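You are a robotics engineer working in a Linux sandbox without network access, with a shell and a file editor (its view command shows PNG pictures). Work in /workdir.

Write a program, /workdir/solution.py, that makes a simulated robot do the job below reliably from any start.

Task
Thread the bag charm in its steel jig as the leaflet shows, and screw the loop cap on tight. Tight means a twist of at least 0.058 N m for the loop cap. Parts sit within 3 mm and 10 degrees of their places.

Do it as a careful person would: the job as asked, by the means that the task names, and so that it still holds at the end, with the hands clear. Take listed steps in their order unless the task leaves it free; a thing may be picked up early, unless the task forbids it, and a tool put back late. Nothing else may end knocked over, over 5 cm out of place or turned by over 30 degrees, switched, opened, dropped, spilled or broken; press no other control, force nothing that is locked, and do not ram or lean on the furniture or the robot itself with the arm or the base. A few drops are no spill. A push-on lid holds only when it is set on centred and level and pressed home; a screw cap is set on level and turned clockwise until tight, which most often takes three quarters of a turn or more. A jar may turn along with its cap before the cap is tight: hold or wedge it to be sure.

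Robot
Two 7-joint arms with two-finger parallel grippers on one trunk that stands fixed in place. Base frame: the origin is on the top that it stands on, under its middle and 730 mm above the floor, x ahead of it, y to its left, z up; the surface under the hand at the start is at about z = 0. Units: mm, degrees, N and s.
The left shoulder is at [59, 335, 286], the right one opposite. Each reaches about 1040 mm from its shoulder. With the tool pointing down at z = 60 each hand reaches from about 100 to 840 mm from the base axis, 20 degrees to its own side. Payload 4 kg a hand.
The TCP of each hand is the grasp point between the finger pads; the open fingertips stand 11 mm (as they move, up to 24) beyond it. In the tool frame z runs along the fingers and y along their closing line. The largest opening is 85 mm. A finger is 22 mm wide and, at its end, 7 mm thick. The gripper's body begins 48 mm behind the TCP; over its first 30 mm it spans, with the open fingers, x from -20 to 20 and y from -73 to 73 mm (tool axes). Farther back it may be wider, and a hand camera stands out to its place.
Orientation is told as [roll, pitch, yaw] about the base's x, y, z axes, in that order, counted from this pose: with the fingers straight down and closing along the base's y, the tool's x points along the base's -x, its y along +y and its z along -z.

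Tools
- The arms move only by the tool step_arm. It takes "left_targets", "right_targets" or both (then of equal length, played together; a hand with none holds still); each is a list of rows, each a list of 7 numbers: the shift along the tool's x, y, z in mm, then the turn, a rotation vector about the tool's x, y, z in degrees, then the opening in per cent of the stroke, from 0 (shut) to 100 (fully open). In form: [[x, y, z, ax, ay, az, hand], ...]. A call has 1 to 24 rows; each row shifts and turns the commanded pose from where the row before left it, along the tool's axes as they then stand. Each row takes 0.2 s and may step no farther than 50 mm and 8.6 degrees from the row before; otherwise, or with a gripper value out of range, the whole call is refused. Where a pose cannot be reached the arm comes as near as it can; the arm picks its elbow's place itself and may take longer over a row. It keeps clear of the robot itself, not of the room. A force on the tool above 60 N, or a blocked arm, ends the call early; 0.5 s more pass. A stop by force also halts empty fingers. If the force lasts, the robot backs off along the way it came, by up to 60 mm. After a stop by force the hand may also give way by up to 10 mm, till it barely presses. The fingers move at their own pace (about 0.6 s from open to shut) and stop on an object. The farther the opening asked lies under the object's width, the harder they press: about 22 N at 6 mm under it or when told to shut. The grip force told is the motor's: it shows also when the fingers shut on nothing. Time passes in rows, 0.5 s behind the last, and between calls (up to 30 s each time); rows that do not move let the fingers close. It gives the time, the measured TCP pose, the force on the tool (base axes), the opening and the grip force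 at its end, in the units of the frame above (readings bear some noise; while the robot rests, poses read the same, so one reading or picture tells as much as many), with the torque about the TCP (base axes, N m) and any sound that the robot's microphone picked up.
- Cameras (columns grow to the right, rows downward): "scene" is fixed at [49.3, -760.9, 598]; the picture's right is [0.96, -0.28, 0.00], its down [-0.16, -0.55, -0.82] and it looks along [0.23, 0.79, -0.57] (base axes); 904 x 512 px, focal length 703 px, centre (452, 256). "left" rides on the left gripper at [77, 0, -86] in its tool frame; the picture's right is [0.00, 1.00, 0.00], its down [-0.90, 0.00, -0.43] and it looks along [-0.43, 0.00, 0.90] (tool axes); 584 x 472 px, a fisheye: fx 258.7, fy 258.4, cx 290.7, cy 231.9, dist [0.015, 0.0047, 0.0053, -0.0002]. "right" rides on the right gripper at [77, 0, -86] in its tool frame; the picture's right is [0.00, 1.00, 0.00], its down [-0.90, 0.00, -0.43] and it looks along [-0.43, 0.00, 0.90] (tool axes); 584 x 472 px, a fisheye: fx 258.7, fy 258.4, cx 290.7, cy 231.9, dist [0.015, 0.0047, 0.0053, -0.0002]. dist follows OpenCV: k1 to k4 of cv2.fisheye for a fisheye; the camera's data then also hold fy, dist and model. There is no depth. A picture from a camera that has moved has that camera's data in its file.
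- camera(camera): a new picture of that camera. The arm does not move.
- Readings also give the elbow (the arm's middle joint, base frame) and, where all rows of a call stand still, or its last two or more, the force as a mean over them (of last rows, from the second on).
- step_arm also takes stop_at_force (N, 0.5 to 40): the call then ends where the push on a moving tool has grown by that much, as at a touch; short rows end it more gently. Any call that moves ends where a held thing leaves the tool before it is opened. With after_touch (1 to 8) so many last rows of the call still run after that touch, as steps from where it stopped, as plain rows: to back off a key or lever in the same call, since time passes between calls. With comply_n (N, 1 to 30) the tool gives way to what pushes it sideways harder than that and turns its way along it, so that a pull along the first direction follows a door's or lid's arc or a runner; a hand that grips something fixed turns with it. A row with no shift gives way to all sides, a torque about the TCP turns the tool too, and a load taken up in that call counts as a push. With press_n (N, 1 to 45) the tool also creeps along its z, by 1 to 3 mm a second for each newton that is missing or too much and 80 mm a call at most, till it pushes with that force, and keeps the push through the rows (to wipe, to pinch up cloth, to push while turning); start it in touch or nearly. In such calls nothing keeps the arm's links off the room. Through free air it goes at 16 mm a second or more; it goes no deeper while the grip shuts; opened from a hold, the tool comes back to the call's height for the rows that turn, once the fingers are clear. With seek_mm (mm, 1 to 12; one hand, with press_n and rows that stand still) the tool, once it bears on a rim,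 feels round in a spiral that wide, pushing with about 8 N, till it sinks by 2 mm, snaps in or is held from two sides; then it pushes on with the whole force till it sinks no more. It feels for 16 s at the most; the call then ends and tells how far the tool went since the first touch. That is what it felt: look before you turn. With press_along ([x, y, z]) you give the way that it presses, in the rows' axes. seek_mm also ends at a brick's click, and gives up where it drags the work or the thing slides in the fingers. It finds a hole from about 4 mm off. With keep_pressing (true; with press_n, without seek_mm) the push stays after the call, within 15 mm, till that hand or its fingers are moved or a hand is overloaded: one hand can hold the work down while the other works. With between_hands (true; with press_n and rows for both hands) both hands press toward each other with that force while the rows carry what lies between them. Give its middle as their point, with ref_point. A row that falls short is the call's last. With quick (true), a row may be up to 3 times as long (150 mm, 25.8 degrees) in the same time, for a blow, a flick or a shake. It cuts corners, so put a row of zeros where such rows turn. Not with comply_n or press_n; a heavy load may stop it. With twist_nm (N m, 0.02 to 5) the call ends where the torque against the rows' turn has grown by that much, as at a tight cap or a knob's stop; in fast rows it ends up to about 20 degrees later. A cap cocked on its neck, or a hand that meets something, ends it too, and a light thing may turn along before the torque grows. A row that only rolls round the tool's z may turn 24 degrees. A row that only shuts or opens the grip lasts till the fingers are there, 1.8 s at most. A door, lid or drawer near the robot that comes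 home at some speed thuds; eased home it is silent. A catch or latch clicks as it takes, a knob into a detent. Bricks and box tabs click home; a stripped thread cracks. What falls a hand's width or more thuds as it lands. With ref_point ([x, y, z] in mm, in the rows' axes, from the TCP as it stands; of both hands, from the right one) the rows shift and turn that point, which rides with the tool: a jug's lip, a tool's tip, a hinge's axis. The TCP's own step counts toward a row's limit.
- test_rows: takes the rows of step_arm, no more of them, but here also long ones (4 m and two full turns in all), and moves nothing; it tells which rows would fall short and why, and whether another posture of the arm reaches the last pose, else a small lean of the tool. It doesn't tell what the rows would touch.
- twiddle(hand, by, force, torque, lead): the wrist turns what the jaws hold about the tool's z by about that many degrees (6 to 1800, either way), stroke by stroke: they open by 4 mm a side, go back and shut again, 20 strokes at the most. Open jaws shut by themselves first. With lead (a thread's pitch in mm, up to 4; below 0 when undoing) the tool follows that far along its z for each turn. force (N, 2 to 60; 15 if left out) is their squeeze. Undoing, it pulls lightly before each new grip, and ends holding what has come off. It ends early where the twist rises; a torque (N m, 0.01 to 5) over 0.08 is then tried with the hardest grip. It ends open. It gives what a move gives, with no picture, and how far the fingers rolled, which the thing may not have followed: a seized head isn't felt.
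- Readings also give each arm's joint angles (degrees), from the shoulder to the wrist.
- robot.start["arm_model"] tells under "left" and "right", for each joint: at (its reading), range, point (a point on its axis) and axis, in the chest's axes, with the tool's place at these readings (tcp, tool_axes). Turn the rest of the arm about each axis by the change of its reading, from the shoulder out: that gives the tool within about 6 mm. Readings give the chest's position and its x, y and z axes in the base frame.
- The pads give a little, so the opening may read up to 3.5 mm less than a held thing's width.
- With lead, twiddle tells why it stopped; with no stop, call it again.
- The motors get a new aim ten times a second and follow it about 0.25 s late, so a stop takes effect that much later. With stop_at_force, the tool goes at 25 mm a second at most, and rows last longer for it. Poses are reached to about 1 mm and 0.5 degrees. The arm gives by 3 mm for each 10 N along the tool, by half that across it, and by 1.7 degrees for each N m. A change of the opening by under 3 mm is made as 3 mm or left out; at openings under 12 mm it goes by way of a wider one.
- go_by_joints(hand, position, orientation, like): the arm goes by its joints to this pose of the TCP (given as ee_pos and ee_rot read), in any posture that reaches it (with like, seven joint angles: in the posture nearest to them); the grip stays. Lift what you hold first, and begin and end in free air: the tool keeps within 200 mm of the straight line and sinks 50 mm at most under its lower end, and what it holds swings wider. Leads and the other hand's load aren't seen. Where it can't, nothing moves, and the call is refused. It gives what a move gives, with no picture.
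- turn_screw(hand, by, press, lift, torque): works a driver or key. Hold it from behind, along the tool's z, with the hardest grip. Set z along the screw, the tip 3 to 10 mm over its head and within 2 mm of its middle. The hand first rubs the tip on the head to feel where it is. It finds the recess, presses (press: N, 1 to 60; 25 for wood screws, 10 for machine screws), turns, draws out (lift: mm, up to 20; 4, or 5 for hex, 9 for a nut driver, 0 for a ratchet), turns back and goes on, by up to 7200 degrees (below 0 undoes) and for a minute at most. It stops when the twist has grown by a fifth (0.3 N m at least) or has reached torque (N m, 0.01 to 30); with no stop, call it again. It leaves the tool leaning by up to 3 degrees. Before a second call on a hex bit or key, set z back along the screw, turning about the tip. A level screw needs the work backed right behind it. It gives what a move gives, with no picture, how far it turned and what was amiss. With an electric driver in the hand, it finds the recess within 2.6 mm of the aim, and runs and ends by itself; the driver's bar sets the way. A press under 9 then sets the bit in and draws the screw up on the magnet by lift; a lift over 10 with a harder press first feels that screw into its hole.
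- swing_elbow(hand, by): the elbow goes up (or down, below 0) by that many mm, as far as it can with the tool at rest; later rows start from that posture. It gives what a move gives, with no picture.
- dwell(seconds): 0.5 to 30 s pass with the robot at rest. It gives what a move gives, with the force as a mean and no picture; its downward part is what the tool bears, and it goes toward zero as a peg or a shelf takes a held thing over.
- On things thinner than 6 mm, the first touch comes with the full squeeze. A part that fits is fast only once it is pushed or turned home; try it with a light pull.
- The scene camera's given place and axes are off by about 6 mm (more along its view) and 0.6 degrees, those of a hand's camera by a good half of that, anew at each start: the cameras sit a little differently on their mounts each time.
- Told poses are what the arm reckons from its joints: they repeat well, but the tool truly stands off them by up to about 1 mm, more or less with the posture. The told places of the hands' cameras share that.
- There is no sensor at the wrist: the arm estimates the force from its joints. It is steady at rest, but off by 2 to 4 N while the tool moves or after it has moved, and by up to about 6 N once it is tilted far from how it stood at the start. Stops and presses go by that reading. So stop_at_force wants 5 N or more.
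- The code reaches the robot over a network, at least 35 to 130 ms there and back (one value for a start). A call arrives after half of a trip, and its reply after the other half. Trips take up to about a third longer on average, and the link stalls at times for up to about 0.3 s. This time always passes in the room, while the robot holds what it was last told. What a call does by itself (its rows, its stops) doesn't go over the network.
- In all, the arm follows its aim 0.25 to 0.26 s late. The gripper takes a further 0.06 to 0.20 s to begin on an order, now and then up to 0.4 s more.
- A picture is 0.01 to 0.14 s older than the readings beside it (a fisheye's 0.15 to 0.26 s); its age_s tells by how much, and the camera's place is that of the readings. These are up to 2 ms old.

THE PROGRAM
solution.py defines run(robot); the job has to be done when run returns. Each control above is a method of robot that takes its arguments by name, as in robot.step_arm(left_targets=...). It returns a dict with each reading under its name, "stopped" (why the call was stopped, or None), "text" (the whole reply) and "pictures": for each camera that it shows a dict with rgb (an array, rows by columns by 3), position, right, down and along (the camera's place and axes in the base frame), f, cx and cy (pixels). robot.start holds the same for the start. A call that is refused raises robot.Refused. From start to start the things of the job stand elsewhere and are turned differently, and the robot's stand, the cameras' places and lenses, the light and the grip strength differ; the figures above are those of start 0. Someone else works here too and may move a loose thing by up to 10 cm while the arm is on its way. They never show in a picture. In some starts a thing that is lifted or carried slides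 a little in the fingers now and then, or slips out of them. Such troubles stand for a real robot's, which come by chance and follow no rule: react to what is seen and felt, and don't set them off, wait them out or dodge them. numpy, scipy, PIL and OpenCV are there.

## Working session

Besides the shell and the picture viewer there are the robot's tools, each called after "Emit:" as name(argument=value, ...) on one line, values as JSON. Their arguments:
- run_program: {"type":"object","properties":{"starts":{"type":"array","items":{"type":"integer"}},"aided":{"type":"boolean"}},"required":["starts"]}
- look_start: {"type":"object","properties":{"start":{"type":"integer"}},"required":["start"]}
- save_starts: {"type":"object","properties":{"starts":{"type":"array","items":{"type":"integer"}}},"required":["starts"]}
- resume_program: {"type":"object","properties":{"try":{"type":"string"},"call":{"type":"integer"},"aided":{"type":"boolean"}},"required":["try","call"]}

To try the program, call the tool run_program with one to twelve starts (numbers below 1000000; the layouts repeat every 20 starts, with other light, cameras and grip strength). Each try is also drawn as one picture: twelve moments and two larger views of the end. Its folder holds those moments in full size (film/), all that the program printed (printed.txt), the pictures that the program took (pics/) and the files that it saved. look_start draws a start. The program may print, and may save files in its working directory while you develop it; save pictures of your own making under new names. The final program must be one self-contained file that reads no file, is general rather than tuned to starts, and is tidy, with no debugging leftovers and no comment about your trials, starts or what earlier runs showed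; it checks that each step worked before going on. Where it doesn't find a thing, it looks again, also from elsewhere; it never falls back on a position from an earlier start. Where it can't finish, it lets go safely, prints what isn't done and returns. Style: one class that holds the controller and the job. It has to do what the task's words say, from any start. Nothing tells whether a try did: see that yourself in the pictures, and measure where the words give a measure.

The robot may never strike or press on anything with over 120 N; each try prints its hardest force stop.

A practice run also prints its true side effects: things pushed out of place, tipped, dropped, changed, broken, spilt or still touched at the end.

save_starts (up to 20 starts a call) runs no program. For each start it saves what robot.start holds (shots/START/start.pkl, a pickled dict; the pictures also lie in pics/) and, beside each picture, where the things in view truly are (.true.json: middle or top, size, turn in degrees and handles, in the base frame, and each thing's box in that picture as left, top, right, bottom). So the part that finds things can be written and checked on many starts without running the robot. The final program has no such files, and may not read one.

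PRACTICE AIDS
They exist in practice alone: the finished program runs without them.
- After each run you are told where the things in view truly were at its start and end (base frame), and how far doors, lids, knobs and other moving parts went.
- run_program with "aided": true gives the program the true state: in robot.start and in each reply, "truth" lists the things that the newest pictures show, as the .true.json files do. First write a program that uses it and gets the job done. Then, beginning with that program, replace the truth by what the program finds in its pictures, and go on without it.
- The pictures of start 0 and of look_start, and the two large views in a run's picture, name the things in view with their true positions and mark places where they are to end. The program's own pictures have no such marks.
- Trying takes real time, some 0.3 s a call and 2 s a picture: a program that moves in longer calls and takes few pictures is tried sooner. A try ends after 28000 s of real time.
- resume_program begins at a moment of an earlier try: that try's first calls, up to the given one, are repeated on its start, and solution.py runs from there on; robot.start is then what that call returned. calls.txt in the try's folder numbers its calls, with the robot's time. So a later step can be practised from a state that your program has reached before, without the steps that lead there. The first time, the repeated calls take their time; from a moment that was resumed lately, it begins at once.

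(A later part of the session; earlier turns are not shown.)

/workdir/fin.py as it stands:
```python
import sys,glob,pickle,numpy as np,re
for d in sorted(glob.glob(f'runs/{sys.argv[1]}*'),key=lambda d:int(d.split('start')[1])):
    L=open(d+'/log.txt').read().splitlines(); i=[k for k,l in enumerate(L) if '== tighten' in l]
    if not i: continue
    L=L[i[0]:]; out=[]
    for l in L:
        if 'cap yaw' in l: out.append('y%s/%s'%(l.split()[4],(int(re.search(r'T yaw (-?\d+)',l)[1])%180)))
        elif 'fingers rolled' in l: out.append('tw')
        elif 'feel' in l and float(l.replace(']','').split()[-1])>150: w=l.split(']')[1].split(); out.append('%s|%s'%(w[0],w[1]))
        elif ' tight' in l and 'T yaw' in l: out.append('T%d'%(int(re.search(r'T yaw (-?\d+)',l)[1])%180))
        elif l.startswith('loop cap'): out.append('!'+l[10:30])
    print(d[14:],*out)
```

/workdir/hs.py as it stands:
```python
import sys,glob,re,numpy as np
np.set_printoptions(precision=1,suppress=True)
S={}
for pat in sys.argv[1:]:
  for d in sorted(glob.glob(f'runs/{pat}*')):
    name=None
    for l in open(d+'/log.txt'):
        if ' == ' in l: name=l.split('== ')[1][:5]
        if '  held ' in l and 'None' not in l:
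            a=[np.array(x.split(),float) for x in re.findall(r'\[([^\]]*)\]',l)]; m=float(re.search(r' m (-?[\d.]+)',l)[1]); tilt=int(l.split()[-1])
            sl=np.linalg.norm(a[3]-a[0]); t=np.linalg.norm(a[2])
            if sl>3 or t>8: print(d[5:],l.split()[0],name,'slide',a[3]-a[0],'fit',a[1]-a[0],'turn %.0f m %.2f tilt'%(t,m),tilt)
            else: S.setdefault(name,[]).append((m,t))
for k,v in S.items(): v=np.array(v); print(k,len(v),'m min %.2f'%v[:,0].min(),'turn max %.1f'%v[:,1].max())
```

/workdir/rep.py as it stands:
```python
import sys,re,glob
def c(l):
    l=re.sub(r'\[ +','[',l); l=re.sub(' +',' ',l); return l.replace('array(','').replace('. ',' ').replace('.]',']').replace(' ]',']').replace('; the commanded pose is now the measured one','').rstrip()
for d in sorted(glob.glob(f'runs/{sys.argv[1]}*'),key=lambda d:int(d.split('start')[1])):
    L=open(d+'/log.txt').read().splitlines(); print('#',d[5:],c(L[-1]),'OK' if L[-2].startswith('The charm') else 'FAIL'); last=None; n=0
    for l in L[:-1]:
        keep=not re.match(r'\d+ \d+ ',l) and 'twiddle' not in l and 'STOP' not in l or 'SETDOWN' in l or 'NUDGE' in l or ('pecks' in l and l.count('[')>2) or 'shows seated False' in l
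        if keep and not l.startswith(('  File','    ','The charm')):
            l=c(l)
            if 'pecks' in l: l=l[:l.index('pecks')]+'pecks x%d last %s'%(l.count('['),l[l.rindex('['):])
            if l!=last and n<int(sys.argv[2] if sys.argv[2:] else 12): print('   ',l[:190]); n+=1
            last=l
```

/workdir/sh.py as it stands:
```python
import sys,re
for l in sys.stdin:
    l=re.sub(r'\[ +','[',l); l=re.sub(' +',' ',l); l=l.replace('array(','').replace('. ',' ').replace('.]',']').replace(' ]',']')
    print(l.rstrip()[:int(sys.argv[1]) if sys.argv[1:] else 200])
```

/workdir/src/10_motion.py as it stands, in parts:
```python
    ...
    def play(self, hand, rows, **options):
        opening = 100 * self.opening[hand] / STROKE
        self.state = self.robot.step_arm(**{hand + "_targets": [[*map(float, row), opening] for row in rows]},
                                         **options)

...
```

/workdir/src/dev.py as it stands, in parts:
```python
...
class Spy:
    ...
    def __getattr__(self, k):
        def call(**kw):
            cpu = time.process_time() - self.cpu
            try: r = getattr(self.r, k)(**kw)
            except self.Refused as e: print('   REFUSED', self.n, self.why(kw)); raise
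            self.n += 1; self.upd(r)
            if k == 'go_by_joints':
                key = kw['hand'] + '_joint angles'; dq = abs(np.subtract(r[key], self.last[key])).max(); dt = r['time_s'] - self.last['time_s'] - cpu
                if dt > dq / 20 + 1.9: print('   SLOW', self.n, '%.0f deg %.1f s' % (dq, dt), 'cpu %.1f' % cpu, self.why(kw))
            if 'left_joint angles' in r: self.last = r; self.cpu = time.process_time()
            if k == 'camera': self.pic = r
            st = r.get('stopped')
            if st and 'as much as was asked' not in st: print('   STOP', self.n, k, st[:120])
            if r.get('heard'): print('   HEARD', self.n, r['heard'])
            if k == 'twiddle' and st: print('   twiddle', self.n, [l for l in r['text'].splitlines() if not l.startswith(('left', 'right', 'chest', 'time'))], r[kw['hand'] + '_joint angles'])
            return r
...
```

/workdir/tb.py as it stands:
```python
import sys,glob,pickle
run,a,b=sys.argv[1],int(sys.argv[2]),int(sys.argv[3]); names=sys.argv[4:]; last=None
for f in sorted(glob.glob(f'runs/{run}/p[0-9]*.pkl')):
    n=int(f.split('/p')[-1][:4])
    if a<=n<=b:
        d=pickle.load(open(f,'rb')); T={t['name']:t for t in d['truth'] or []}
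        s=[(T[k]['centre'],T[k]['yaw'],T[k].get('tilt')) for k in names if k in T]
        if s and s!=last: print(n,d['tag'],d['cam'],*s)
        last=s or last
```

Emit:
run_program(starts=[20,22,23,26,28,29,31,32,33,37], aided=true)

```text
start 20: the program ran to its end; ended at 1101 s after 448 calls; force stops 0; side effects: none; picture: runs/026_start20/film.png
truly, at the start (base frame, mm): charm bar middle [428.0, 116.0, 72.0], turned -90.0 degrees; wooden bead middle [361.0, -302.0, 8.0], turned -68.0 degrees; aluminium cube middle [227.0, 44.0, 7.0], turned -106.0 degrees; copper cube middle [184.0, 20.0, 7.0], turned -119.0 degrees; brass cube middle [168.0, -154.0, 7.0], turned -13.0 degrees; pink bead middle [413.0, 10.0, 14.0], turned -158.0 degrees; teal bead middle [202.0, -85.0, 8.0], turned -151.0 degrees; loop cap middle [294.0, 60.0, 16.0], turned 34.0 degrees; leaflet middle [618.0, -32.0, 133.0], turned -91.0 degrees; beading jig middle [336.0, -9.0, 23.0], turned -90.0 degrees; black work board middle [356.0, -9.0, 12.0], turned -90.0 degrees; white bead middle [356.0, -164.0, 14.0], turned -90.0 degrees; purple bead middle [294.0, -104.0, 17.0], turned -90.0 degrees; blue cloth middle [451.0, -469.0, 16.0], its own corners [[498.0, -569.0, 5.0], [446.0, -472.0, 1.0], [360.0, -358.0, 1.0], [518.0, -488.0, 1.0]], 26% lying open
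truly, at the end (base frame, mm): charm bar middle [336.0, -9.0, 84.0], turned -92.0 degrees; wooden bead middle [336.0, -9.0, 65.0], turned 31.0 degrees; aluminium cube middle [336.0, -10.0, 80.0], turned 88.0 degrees; copper cube middle [335.0, -10.0, 94.0], turned 178.0 degrees; brass cube middle [335.0, -10.0, 108.0], turned 178.0 degrees; pink bead middle [335.0, -10.0, 120.0], turned -92.0 degrees; teal bead middle [335.0, -9.0, 132.0], turned -117.0 degrees; loop cap middle [336.0, -9.0, 153.0], turned -84.0 degrees

start 22: the program ran to its end; ended at 960 s after 416 calls; force stops 0; side effects: none; picture: runs/026_start22/film.png
truly, at the start (base frame, mm): charm bar middle [378.0, 216.0, 72.0], turned -90.0 degrees; wooden bead middle [280.0, -140.0, 9.0], turned -177.0 degrees; aluminium cube middle [293.0, 353.0, 7.0], turned -4.0 degrees; copper cube middle [178.0, -59.0, 7.0], turned -75.0 degrees; brass cube middle [113.0, 96.0, 7.0], turned -15.0 degrees; pink bead middle [251.0, 373.0, 5.0], turned -9.0 degrees; teal bead middle [281.0, 268.0, 17.0], turned -80.0 degrees; loop cap middle [362.0, 101.0, 16.0], turned 104.0 degrees; leaflet middle [570.0, 65.0, 133.0], turned -88.0 degrees; beading jig middle [286.0, 91.0, 23.0], turned -90.0 degrees; white bead middle [306.0, -64.0, 14.0], turned -90.0 degrees; black work board middle [306.0, 91.0, 12.0], turned -90.0 degrees; purple bead middle [244.0, -4.0, 17.0], turned -90.0 degrees
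truly, at the end (base frame, mm): charm bar middle [286.0, 92.0, 84.0], turned -91.0 degrees; wooden bead middle [285.0, 91.0, 65.0], turned -119.0 degrees; aluminium cube middle [286.0, 92.0, 80.0], turned -2.0 degrees; copper cube middle [286.0, 91.0, 94.0], turned -2.0 degrees; brass cube middle [286.0, 92.0, 108.0], turned -91.0 degrees; pink bead middle [286.0, 92.0, 120.0], turned -154.0 degrees; teal bead middle [286.0, 92.0, 132.0], turned -79.0 degrees; loop cap middle [286.0, 92.0, 153.0], turned 74.0 degrees

start 23: the program ran to its end; ended at 1242 s after 500 calls; force stops 0; side effects: none; picture: runs/026_start23/film.png
truly, at the start (base frame, mm): charm bar middle [428.0, 116.0, 72.0], turned -90.0 degrees; wooden bead middle [173.0, -9.0, 8.0], turned 91.0 degrees; aluminium cube middle [298.0, -209.0, 7.0], turned -114.0 degrees; copper cube middle [107.0, -132.0, 7.0], turned -104.0 degrees; brass cube middle [201.0, 71.0, 7.0], turned 153.0 degrees; pink bead middle [393.0, -193.0, 14.0], turned 89.0 degrees; teal bead middle [270.0, 229.0, 8.0], turned -62.0 degrees; loop cap middle [441.0, 63.0, 16.0], turned -165.0 degrees; leaflet middle [609.0, 8.0, 133.0], turned -96.0 degrees; white bead middle [356.0, -164.0, 14.0], turned -90.0 degrees; beading jig middle [336.0, -9.0, 23.0], turned -90.0 degrees; black work board middle [356.0, -9.0, 12.0], turned -90.0 degrees; purple bead middle [294.0, -104.0, 17.0], turned -90.0 degrees; blue cloth middle [451.0, -469.0, 16.0], its own corners [[498.0, -569.0, 5.0], [446.0, -472.0, 1.0], [360.0, -358.0, 1.0], [518.0, -488.0, 1.0]], 26% lying open
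truly, at the end (base frame, mm): charm bar middle [336.0, -10.0, 84.0], turned -91.0 degrees; wooden bead middle [336.0, -10.0, 65.0], turned 100.0 degrees; aluminium cube middle [336.0, -9.0, 80.0], turned -1.0 degrees; copper cube middle [336.0, -9.0, 94.0], turned 180.0 degrees; brass cube middle [336.0, -10.0, 108.0], turned -1.0 degrees; pink bead middle [336.0, -10.0, 120.0], turned -69.0 degrees; teal bead middle [336.0, -10.0, 132.0], turned 152.0 degrees; loop cap middle [336.0, -10.0, 153.0], turned -97.0 degrees

start 26: the program ran to its end; ended at 2325 s after 966 calls; force stops 0; side effects: charm jig tipped; charm jig was pushed out of place; bead o is still touched; picture: runs/026_start26/film.png
truly, at the start (base frame, mm): charm bar middle [328.0, 166.0, 72.0], turned -90.0 degrees; wooden bead middle [329.0, 34.0, 17.0], turned -129.0 degrees; aluminium cube middle [67.0, -112.0, 7.0], turned -9.0 degrees; copper cube middle [220.0, 305.0, 7.0], turned -71.0 degrees; brass cube middle [78.0, 85.0, 7.0], turned -148.0 degrees; pink bead middle [347.0, 237.0, 10.0], turned -159.0 degrees; teal bead middle [276.0, -59.0, 17.0], turned -151.0 degrees; loop cap middle [324.0, -139.0, 16.0], turned 31.0 degrees; leaflet middle [509.0, 88.0, 133.0], turned -86.0 degrees; black work board middle [256.0, 41.0, 12.0], turned -90.0 degrees; beading jig middle [236.0, 41.0, 23.0], turned -90.0 degrees; white bead middle [256.0, -114.0, 14.0], turned -90.0 degrees; purple bead middle [194.0, -54.0, 17.0], turned -90.0 degrees
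truly, at the end (base frame, mm): charm bar middle [40.0, 49.0, 15.0], turned -94.0 degrees; wooden bead middle [43.0, 49.0, 14.0], turned 81.0 degrees; aluminium cube middle [28.0, 50.0, 11.0], turned -97.0 degrees; copper cube middle [14.0, 51.0, 8.0], turned 173.0 degrees; brass cube middle [270.0, 62.0, 16.0], turned -54.0 degrees; pink bead middle [347.0, 237.0, 10.0], turned -158.0 degrees; teal bead middle [276.0, -58.0, 17.0], turned -151.0 degrees; loop cap middle [324.0, -139.0, 16.0], turned 31.0 degrees

start 28: the program ran to its end; ended at 2521 s after 1010 calls; force stops 0; side effects: none; picture: runs/026_start28/film.png
truly, at the start (base frame, mm): charm bar middle [278.0, 166.0, 72.0], turned -90.0 degrees; wooden bead middle [101.0, 51.0, 17.0], turned -49.0 degrees; aluminium cube middle [145.0, 246.0, 7.0], turned 135.0 degrees; copper cube middle [34.0, 92.0, 7.0], turned -156.0 degrees; brass cube middle [161.0, -215.0, 7.0], turned 44.0 degrees; pink bead middle [196.0, 257.0, 5.0], turned -108.0 degrees; teal bead middle [125.0, 159.0, 17.0], turned 103.0 degrees; loop cap middle [64.0, -173.0, 7.0], turned -19.0 degrees; leaflet middle [453.0, 49.0, 133.0], turned -83.0 degrees; beading jig middle [186.0, 41.0, 23.0], turned -90.0 degrees; black work board middle [206.0, 41.0, 12.0], turned -90.0 degrees; white bead middle [206.0, -114.0, 14.0], turned -90.0 degrees; purple bead middle [144.0, -54.0, 17.0], turned -90.0 degrees
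truly, at the end (base frame, mm): charm bar middle [186.0, 41.0, 84.0], turned -90.0 degrees; wooden bead middle [186.0, 42.0, 65.0], turned -71.0 degrees; aluminium cube middle [186.0, 41.0, 80.0], turned -179.0 degrees; copper cube middle [185.0, 41.0, 94.0], turned -90.0 degrees; brass cube middle [187.0, 41.0, 108.0], turned 90.0 degrees; pink bead middle [186.0, 41.0, 120.0], turned 143.0 degrees; teal bead middle [186.0, 42.0, 132.0], turned 87.0 degrees; loop cap middle [72.0, -271.0, 7.0], turned -161.0 degrees

start 29: the program ran to its end; ended at 994 s after 410 calls; force stops 0; side effects: none; picture: runs/026_start29/film.png
truly, at the start (base frame, mm): charm bar middle [278.0, 66.0, 72.0], turned -90.0 degrees; wooden bead middle [246.0, 7.0, 17.0], turned -116.0 degrees; aluminium cube middle [242.0, 126.0, 16.0], turned 134.0 degrees; copper cube middle [175.0, -328.0, 7.0], turned 50.0 degrees; brass cube middle [287.0, -30.0, 16.0], turned -177.0 degrees; pink bead middle [302.0, 200.0, 5.0], turned 175.0 degrees; teal bead middle [325.0, -70.0, 8.0], turned 83.0 degrees; loop cap middle [320.0, -254.0, 7.0], turned 180.0 degrees; leaflet middle [462.0, -101.0, 133.0], turned -86.0 degrees; white bead middle [206.0, -214.0, 14.0], turned -90.0 degrees; black work board middle [206.0, -59.0, 12.0], turned -90.0 degrees; beading jig middle [186.0, -59.0, 23.0], turned -90.0 degrees; purple bead middle [144.0, -154.0, 17.0], turned -90.0 degrees
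truly, at the end (base frame, mm): charm bar middle [186.0, -60.0, 84.0], turned -90.0 degrees; wooden bead middle [186.0, -60.0, 65.0], turned 151.0 degrees; aluminium cube middle [186.0, -60.0, 80.0], turned 179.0 degrees; copper cube middle [186.0, -60.0, 94.0], turned 89.0 degrees; brass cube middle [186.0, -60.0, 108.0], turned -90.0 degrees; pink bead middle [186.0, -60.0, 120.0], turned -127.0 degrees; teal bead middle [185.0, -60.0, 132.0], turned -67.0 degrees; loop cap middle [186.0, -60.0, 153.0], turned -86.0 degrees

start 31: the program ran to its end; ended at 1228 s after 511 calls; force stops 0; side effects: none; picture: runs/026_start31/film.png
truly, at the start (base frame, mm): charm bar middle [378.0, 166.0, 72.0], turned -90.0 degrees; wooden bead middle [365.0, -79.0, 17.0], turned -83.0 degrees; aluminium cube middle [112.0, 171.0, 7.0], turned -143.0 degrees; copper cube middle [275.0, 210.0, 16.0], turned -94.0 degrees; brass cube middle [360.0, 79.0, 16.0], turned 172.0 degrees; pink bead middle [387.0, 33.0, 14.0], turned -140.0 degrees; teal bead middle [362.0, -35.0, 17.0], turned 57.0 degrees; loop cap middle [174.0, 146.0, 7.0], turned -117.0 degrees; leaflet middle [549.0, 33.0, 133.0], turned -85.0 degrees; beading jig middle [286.0, 41.0, 23.0], turned -90.0 degrees; white bead middle [306.0, -114.0, 14.0], turned -90.0 degrees; black work board middle [306.0, 41.0, 12.0], turned -90.0 degrees; purple bead middle [244.0, -54.0, 17.0], turned -90.0 degrees
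truly, at the end (base frame, mm): charm bar middle [285.0, 42.0, 84.0], turned -90.0 degrees; wooden bead middle [285.0, 42.0, 65.0], turned 60.0 degrees; aluminium cube middle [285.0, 42.0, 80.0], turned 0.0 degrees; copper cube middle [285.0, 43.0, 94.0], turned -180.0 degrees; brass cube middle [284.0, 43.0, 108.0], turned 0.0 degrees; pink bead middle [284.0, 42.0, 120.0], turned -46.0 degrees; teal bead middle [284.0, 43.0, 132.0], turned -89.0 degrees; loop cap middle [285.0, 42.0, 153.0], turned 92.0 degrees

start 32: the program ran to its end; ended at 1119 s after 466 calls; force stops 0; side effects: none; picture: runs/026_start32/film.png
truly, at the start (base frame, mm): charm bar middle [328.0, 216.0, 72.0], turned -90.0 degrees; wooden bead middle [221.0, -150.0, 8.0], turned 11.0 degrees; aluminium cube middle [156.0, 116.0, 16.0], turned -170.0 degrees; copper cube middle [223.0, -97.0, 16.0], turned -98.0 degrees; brass cube middle [315.0, 18.0, 16.0], turned -179.0 degrees; pink bead middle [156.0, 215.0, 14.0], turned 16.0 degrees; teal bead middle [216.0, 246.0, 17.0], turned -56.0 degrees; loop cap middle [325.0, -115.0, 7.0], turned 12.0 degrees; leaflet middle [502.0, 134.0, 133.0], turned -96.0 degrees; beading jig middle [236.0, 91.0, 23.0], turned -90.0 degrees; black work board middle [256.0, 91.0, 12.0], turned -90.0 degrees; white bead middle [256.0, -64.0, 14.0], turned -90.0 degrees; purple bead middle [194.0, -4.0, 17.0], turned -90.0 degrees
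truly, at the end (base frame, mm): charm bar middle [235.0, 92.0, 84.0], turned -92.0 degrees; wooden bead middle [235.0, 92.0, 65.0], turned 20.0 degrees; aluminium cube middle [235.0, 92.0, 80.0], turned 178.0 degrees; copper cube middle [235.0, 92.0, 94.0], turned 178.0 degrees; brass cube middle [235.0, 92.0, 108.0], turned 178.0 degrees; pink bead middle [235.0, 92.0, 120.0], turned -91.0 degrees; teal bead middle [235.0, 92.0, 132.0], turned -73.0 degrees; loop cap middle [235.0, 92.0, 153.0], turned 56.0 degrees

start 33: the program ran to its end; ended at 1354 s after 544 calls; force stops 0; side effects: none; picture: runs/026_start33/film.png
truly, at the start (base frame, mm): charm bar middle [378.0, 66.0, 72.0], turned -90.0 degrees; wooden bead middle [362.0, 178.0, 8.0], turned -64.0 degrees; aluminium cube middle [281.0, 149.0, 7.0], turned 35.0 degrees; copper cube middle [170.0, -158.0, 7.0], turned 2.0 degrees; brass cube middle [348.0, -145.0, 16.0], turned 74.0 degrees; pink bead middle [423.0, -243.0, 9.0], turned -68.0 degrees; teal bead middle [344.0, 43.0, 17.0], turned -158.0 degrees; loop cap middle [199.0, 106.0, 16.0], turned -139.0 degrees; leaflet middle [580.0, -75.0, 133.0], turned -90.0 degrees; white bead middle [306.0, -214.0, 14.0], turned -90.0 degrees; beading jig middle [286.0, -59.0, 23.0], turned -90.0 degrees; black work board middle [306.0, -59.0, 12.0], turned -90.0 degrees; purple bead middle [244.0, -154.0, 17.0], turned -90.0 degrees
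truly, at the end (base frame, mm): charm bar middle [286.0, -59.0, 84.0], turned -90.0 degrees; wooden bead middle [285.0, -59.0, 65.0], turned -32.0 degrees; aluminium cube middle [285.0, -59.0, 80.0], turned -180.0 degrees; copper cube middle [285.0, -59.0, 94.0], turned -90.0 degrees; brass cube middle [285.0, -59.0, 108.0], turned -91.0 degrees; pink bead middle [285.0, -59.0, 120.0], turned -70.0 degrees; teal bead middle [285.0, -59.0, 132.0], turned 88.0 degrees; loop cap middle [286.0, -59.0, 153.0], turned 93.0 degrees

start 37: the program ran to its end; ended at 2377 s after 924 calls; force stops 3, the hardest at 75 N; side effects: charm jig was pushed out of place; picture: runs/026_start37/film.png
truly, at the start (base frame, mm): charm bar middle [378.0, 166.0, 72.0], turned -90.0 degrees; wooden bead middle [158.0, -184.0, 8.0], turned -137.0 degrees; aluminium cube middle [103.0, 146.0, 7.0], turned -85.0 degrees; copper cube middle [351.0, -56.0, 16.0], turned 99.0 degrees; brass cube middle [326.0, -235.0, 7.0], turned 159.0 degrees; pink bead middle [214.0, 28.0, 14.0], turned -141.0 degrees; teal bead middle [107.0, 107.0, 8.0], turned 88.0 degrees; loop cap middle [172.0, 125.0, 7.0], turned 174.0 degrees; leaflet middle [566.0, 27.0, 133.0], turned -91.0 degrees; white bead middle [306.0, -114.0, 14.0], turned -90.0 degrees; purple bead middle [244.0, -54.0, 17.0], turned -90.0 degrees; beading jig middle [286.0, 41.0, 23.0], turned -90.0 degrees; black work board middle [306.0, 41.0, 12.0], turned -90.0 degrees; blue cloth middle [401.0, -418.0, 16.0], its own corners [[448.0, -519.0, 5.0], [396.0, -422.0, 1.0], [310.0, -308.0, 1.0], [468.0, -438.0, 1.0]], 26% lying open
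truly, at the end (base frame, mm): charm bar middle [254.0, 49.0, 84.0], turned -52.0 degrees; wooden bead middle [253.0, 49.0, 65.0], turned 113.0 degrees; aluminium cube middle [253.0, 49.0, 80.0], turned 72.0 degrees; copper cube middle [253.0, 48.0, 94.0], turned -108.0 degrees; brass cube middle [253.0, 49.0, 108.0], turned 148.0 degrees; pink bead middle [321.0, -34.0, 14.0], turned -64.0 degrees; teal bead middle [107.0, 107.0, 8.0], turned 88.0 degrees; loop cap middle [172.0, 125.0, 7.0], turned 174.0 degrees
```

```bash
cd /workdir && python3 rep.py 026 14; python3 fin.py 026; python3 hs.py 026
```

```text
# 026_start20 447 1101 END cpu 43 OK
    316 729 SETDOWN ([193., 170., 7]), 'T yaw 90 tilt 90') [0.1 0.2 -1]
     REFUSED 336 stand 153 column 366 79 other 344 left [28 36 -1 129 -20 43 -11] [14 44 0 98 -42 87 152]
# 026_start22 416 960 END cpu 37 OK
     SLOW 307 112 deg 8.7 s cpu 0.1 stand 179 column 155 79 other 68 left [22 45 -1 98 -20 62 -25] [66 48 0 77 44 98 -138]
# 026_start23 500 1242 END cpu 51 OK
    185 443 SETDOWN ([187., -148., 7]), 'T yaw 88 tilt 90') [0.5 0 -0.9]
     SLOW 206 98 deg 7.0 s cpu 0.0 stand 80 column 152 79 other 138 left [51 62 -5 72 -32 78 142] [82 15 0 132 66 50 45]
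     SLOW 394 54 deg 4.7 s cpu 0.1 stand 296 column 444 79 other 404 left [19 36 -2 124 -90 22 -42] [10 28 0 121 -53 42 13]
# 026_start26 966 2325 END cpu 113 FAIL
    224 491 SETDOWN ([231., 153., 16]), 'T yaw -90 tilt 0') [0 0 -1]
    brass cube: the bar's tip is not to be seen
    289 646 SETDOWN ([232., 153., 16]), 'T yaw -180 tilt 0') [0.1 0 -1]
    brass cube: the bar's tip is not to be seen
    brass cube: the right arm was stopped on its way (stopped (right hand): the held thing left the tool)
    391 926 NUDGE [232 152 16] ([224., 117., 16]), 'T yaw 166 tilt 0')
    432 1003 SETDOWN ([231., 153., 16]), 'T yaw -179 tilt 0') [0 -0.1 -1]
    brass cube: the bar's tip is not to be seen
    496 1165 SETDOWN ([232., 153., 16]), 'T yaw 1 tilt 0') [0.1 -0 -1]
    brass cube: the bar's tip is not to be seen
    561 1319 SETDOWN ([232., 153., 16]), 'T yaw -90 tilt 0') [-0 0 -1]
    brass cube: the bar's tip is not to be seen
    625 1481 NUDGE [198.9 97.6 16] ([198., 98., 16]), 'T yaw -90 tilt 0')
    brass cube: something is in the way of the fingers
# 026_start28 994 2521 END cpu 135 FAIL
    121 264 NUDGE [145 246.3 7] ([145., 270., 7]), 'T yaw 135 tilt 0')
    343 762 SETDOWN ([44., -170., 7]), 'T yaw 90 tilt 90') [0.1 -0 -1]
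     HEARD 369 thud
    loop cap: the left arm was stopped on its way (stopped (left hand): the held thing left the tool)
    loop cap: there is no room for the fingers
     REFUSED 441 stand 231 column -1 558 other 469 right [10 -3 9 72 0 100 -1] [-38 45 0 137 -9 49 -138]
     REFUSED 442 stand 258 column -1 558 other 534 right [-13 21 6 105 -5 75 -69] [-38 45 0 137 -9 49 -138]
     REFUSED 443 stand 258 column -1 558 other 586 right [-26 33 3 121 -7 62 -103] [-38 45 0 137 -9 49 -138]
     REFUSED 444 stand 258 column -1 558 other 616 right [-32 39 2 129 -8 55 -120] [-38 45 0 137 -9 49 -138]
    loop cap: there is no room for the fingers
     REFUSED 634 stand 231 column -2 557 other 470 right [10 -3 8 72 1 100 -1] [-38 44 0 138 -9 48 -137]
     REFUSED 635 stand 257 column -2 557 other 535 right [-13 20 6 105 -5 74 -68] [-38 44 0 138 -9 48 -137]
     REFUSED 636 stand 257 column -2 557 other 586 right [-26 32 2 122 -7 61 -103] [-38 44 0 138 -9 48 -137]
     REFUSED 637 stand 257 column -2 557 other 616 right [-32 38 2 130 -8 55 -120] [-38 44 0 138 -9 48 -137]
# 026_start29 409 994 END cpu 35 OK
     REFUSED 304 stand 113 column 143 79 other 187 left [54 50 -1 107 -123 28 -27] [37 28 0 109 -38 75 144]
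     SLOW 305 85 deg 8.7 s cpu 0.0 stand 190 column 143 79 other 194 left [54 50 -1 107 -123 28 -27] [45 39 -1 108 -80 51 58]
# 026_start31 510 1228 END cpu 48 OK
     HEARD 212 thud
    brass cube: the left arm was stopped on its way (stopped (left hand): the held thing left the tool)
    380 866 SETDOWN ([143., 156., 7]), 'T yaw 90 tilt 90') [-0 -0 -1]
     SLOW 407 123 deg 8.4 s cpu 0.0 stand 150 column 112 73 other 62 left [36 10 -0 125 -18 71 -26] [69 58 0 63 31 110 -150]
     REFUSED 497 stand 220 column 79 342 other 349 right [20 53 -2 101 -47 64 64] [1 -3 -0 72 0 100 -1]
# 026_start32 466 1119 END cpu 44 OK
    brass cube: it no longer lies where it was seen
# 026_start33 544 1354 END cpu 56 OK
    118 294 SETDOWN ([283., 198., 7]), 'T yaw -90 tilt 90') [0 -0 -1]
     SLOW 139 53 deg 4.6 s cpu 0.0 stand 214 column 313 79 other 231 left [16 51 -1 102 -11 71 -9] [35 45 0 78 -24 95 151]
    aluminium cube: the left arm was stopped on its way (stopped (left hand): the held thing left the tool)
    194 494 SETDOWN ([317., 198., 7]), 'T yaw 150 tilt 90') [0 -0 -1]
     SLOW 412 97 deg 6.9 s cpu 0.0 stand 134 column 79 40 other 86 right [74 38 -0 86 0 56 45] [46 70 0 67 -51 84 142]
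    418 981 SETDOWN ([236., 193., 7]), 'T yaw -131 tilt 90') [-0.8 0.3 -0.5]
     SLOW 440 93 deg 6.8 s cpu 0.0 stand 12 column 79 103 other 142 right [55 45 -0 91 -41 49 -67] [96 37 0 115 39 80 -160]
# 026_start37 924 2377 END cpu 120 FAIL
    pink bead: something is in the way of the fingers
    pink bead: the left arm was stopped on its way (stopped (left hand): the force on the tool passed its limit at 69 N (the readings are from after the stop))
    pink bead: something is in the way of the fingers
    pink bead: the left arm was stopped on its way (stopped (left hand): the force on the tool passed its limit at 75 N (the readings are from after the stop))
    pink bead: something is in the way of the fingers
    pink bead: the left arm was stopped on its way (stopped (left hand): the force on the tool passed its limit at 71 N (the readings are from after the stop))
    pink bead: something is in the way of the fingers
    552 1431 NUDGE [214.5 28 14] ([214., 28., 14]), 'T yaw -141 tilt 0')
    577 1484 NUDGE [214.4 28.1 14] ([214., 28., 14]), 'T yaw -141 tilt 0')
    615 1571 SETDOWN ([354., -64., 14]), 'T yaw 157 tilt 0') [0 -0 -1]
    pink bead: the bar's tip is not to be seen
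    682 1742 SETDOWN ([354., -27., 14]), 'T yaw 43 tilt 0') [0 0 -1]
    pink bead: the bar's tip is not to be seen
    746 1916 SETDOWN ([354., -27., 14]), 'T yaw 44 tilt 0') [-0 0 -1]
20 T164 tw y-36/154 y-19/154 0.09|4.0 0.26|5.2 T96 y106/96
22 T157 tw y-39/145 y-33/145 0.14|4.0 0.08|4.0 0.14|4.3 0.2|4.3 T74 y66/74
23 T153 tw y-14/144 y-33/144 0.03|4.1 0.06|4.3 0.13|4.3 T83 y-102/83
29 T161 tw y-32/155 y-28/155 0.19|4.0 0.23|4.4 T94 y49/94
31 T158 tw y-32/152 y154/152 -0.08|4.0 0.08|4.0 T92 y-96/92
32 T130 tw y116/123 y124/123 0.07|4.0 -0.01|4.3 -0.1|4.3 -0.01|4.3 0.19|4.3 T56 y-127/56
33 T148 tw y-47/134 y-44/134 0.01|3.9 -0.03|4.5 T93 y-70/93
026_start31 344 teal  slide [-0.4 -0.2 -3.2] fit [-0.9 -0.  -0.7] turn 4 m 2.32 tilt 1
026_start37 50 charm slide [ 0.1 -0.1  5.7] fit [ 3.7 -0.   1.5] turn 0 m 1.15 tilt 0
charm 9 m min 1.01 turn max 0.6
woode 11 m min 1.94 turn max 5.4
alumi 10 m min 1.43 turn max 3.6
coppe 10 m min 2.24 turn max 1.5
brass 9 m min 1.90 turn max 2.2
pink  9 m min 1.85 turn max 3.4
teal  7 m min 2.21 turn max 2.5
loop  14 m min 1.95 turn max 0.1
```

```bash
cd /workdir; sed -n '/== copper/,/not to be seen/p' runs/026_start26/log.txt | python3 sh.py 150 | grep -v 'shows locate'; python3 tb.py 026_start26 100 230 "beading jig" "charm bar"; sed -n '186,212p' runs/026_start26/calls.txt | sed 's/ s / /;s/go_by_joints/J/;s/step_arm/S/' | tr '\n' ';'; echo; echo; sed -n '/== pink/,/75 N/p' runs/026_start37/log.txt | python3 sh.py 150 | grep -v 'shows locate' | head -12; python3 tb.py 026_start37 200 560 "beading jig"
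```

```text
138 317 == copper cube
148 336 fit copper cube [142, 145, 148] [220.2 304.8 7] m 1.72 tilt 179 yaw 110 err [0.2 -0.2 0] T yaw -71 tilt 0
148 336 plan 3.7 left seat [5.7 0 20.7] z [-0.5 -0.2 -0.9] gap 30.0 0.3s
149 344 plan 0.1 right seat [0 0 18.5] z [-0 0 -1] gap 30.0 0.7s
154 352 hover [219.6 304.5 7] m 2.02 tilt 179 yaw 110 err [-0.4 -0.5 0] T yaw -71 tilt 0
165 368 bar tip [0.6 0.9] m 1.28 jig [235.7 40.3] 0.1 1.66 [236 41 84] T yaw -90 tilt 0
165 368 held [0.1 0 18] -> [1.1 0 18.7] turn [-0 0 -0] m 2.25 true [0.1 -0.5 20.1] T yaw 0 tilt 1
167 375 pecks [-0.2 0.3 -10.9]
173 390 shows seated True col 0.80 [235.9 40.6 94] m 1.48 tilt 0 yaw 0 err [-0.1 -0.4 0] T yaw 0 tilt 0
173 390 == brass cube
184 414 fit brass cube [178, 181, 184] [321.3 -136.2 16] m 1.18 tilt 92 yaw -158 err [243.3 -221.2 9] T yaw -148 tilt 0
184 414 fit loop cap [178, 181, 184] [321.3 -134.3 16] m 2.23 tilt 90 yaw 31 err [0.4 -0.4 -0] T yaw 31 tilt 90
197 441 fit brass cube [190, 194, 197] [77.7 84.5 7] m 1.71 tilt 0 yaw 122 err [-0.3 -0.5 0] T yaw -148 tilt 0
197 441 fit loop cap [190, 194, 197] [77.6 86.7 7] m 1.22 tilt 0 yaw 95 err [-246.4 225.7 -9] T yaw 31 tilt 90
197 441 plan 9.8 left seat [-7.1 0 20.1] z [-0.7 -0.4 -0.6] gap 30.0 0.2s
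199 455 plan 1.7 right seat [-7 0 18.5] z [0 0 -1] gap 30.0 0.3s
204 464 hover [77.3 85.1 7] m 2.10 tilt 0 yaw 122 err [-0.7 0.1 0] T yaw -148 tilt 0
216 477 bar tip [-1.7 0.4] m 0.09 jig [235.7 40.3] 0.1 1.66 [116 46 19] T yaw -94 tilt 106
216 477 pecks
224 491 SETDOWN ([231., 153., 16]), 'T yaw -90 tilt 0') [0 0 -1]
brass cube: the bar's tip is not to be seen
101 look_closely right ([236.0, 41.0, 23.0], -90.0, 0) ([236.0, 41.0, 84.0], -90.0, 0)
190 look_closely left ([176.0, 42.0, 37.0], -90.0, 109) ([116.0, 46.0, 19.0], -94.0, 106)
186 420.7 J;187 426.4 J;188 427.9 J;189 428.9 dwell;190 429.0 camera;191 430.2 J;192 433.3 J;193 434.4 dwell;194 434.4 camera;195 440.3 J;196 441.4 dwell;197 441.4 camera;198 445.8 J;199 454.9 J;200 456.5 S;201 460.4 J;202 462.5 J;203 463.5 dwell;204 463.6 camera;205 464.7 S;206 466.6 S;207 467.6 S;208 468.9 S;209 470.0 J;210 472.0 J;211 473.0 dwell;212 473.1 camera;

216 489 == pink bead
231 518 fit pink bead [222, 226, 231] [214.4 28.1 14] m 1.95 tilt 0 yaw 158 err [0.4 0.1 0] T yaw -141 tilt 0
231 518 plan 0.6 left seat [-3.3 0 21.4] z [0.1 0.1 -1] gap 36.0 0.5s
236 536 hover [214.2 27.6 14] m 1.93 tilt 0 yaw 158 err [0.2 -0.4 0] T yaw -141 tilt 0
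pink bead: something is in the way of the fingers
 STOP 272 go_by_joints stopped (left hand): the force on the tool passed its limit at 69 N (the readings are from after the stop); the commande
pink bead: the left arm was stopped on its way (stopped (left hand): the force on the tool passed its limit at 69 N (the readings are from after the s
315 760 fit pink bead [306, 310, 315] [214.5 28 14] m 2.07 tilt 180 yaw -35 err [0.5 -0 0] T yaw -141 tilt 0
315 760 plan 1.1 left seat [5 0 22] z [0.2 0.2 -1] gap 36.0 0.9s
317 774 plan 0.7 left seat [3.3 0 21.4] z [0.1 0.1 -1] gap 36.0 0.9s
322 784 hover [214.4 28.6 14] m 1.84 tilt 180 yaw -35 err [0.4 0.6 0] T yaw -141 tilt 0
pink bead: something is in the way of the fingers
204 sight_bar right ([286.0, 41.0, 23.0], -90.0, 0)
236 pick left ([259.0, 43.0, 39.0], -74.0, 39)
245 look_around right ([274.0, 47.0, 23.0], -73.0, 0)
266 look_around left ([254.0, 49.0, 23.0], -51.0, 0)
```

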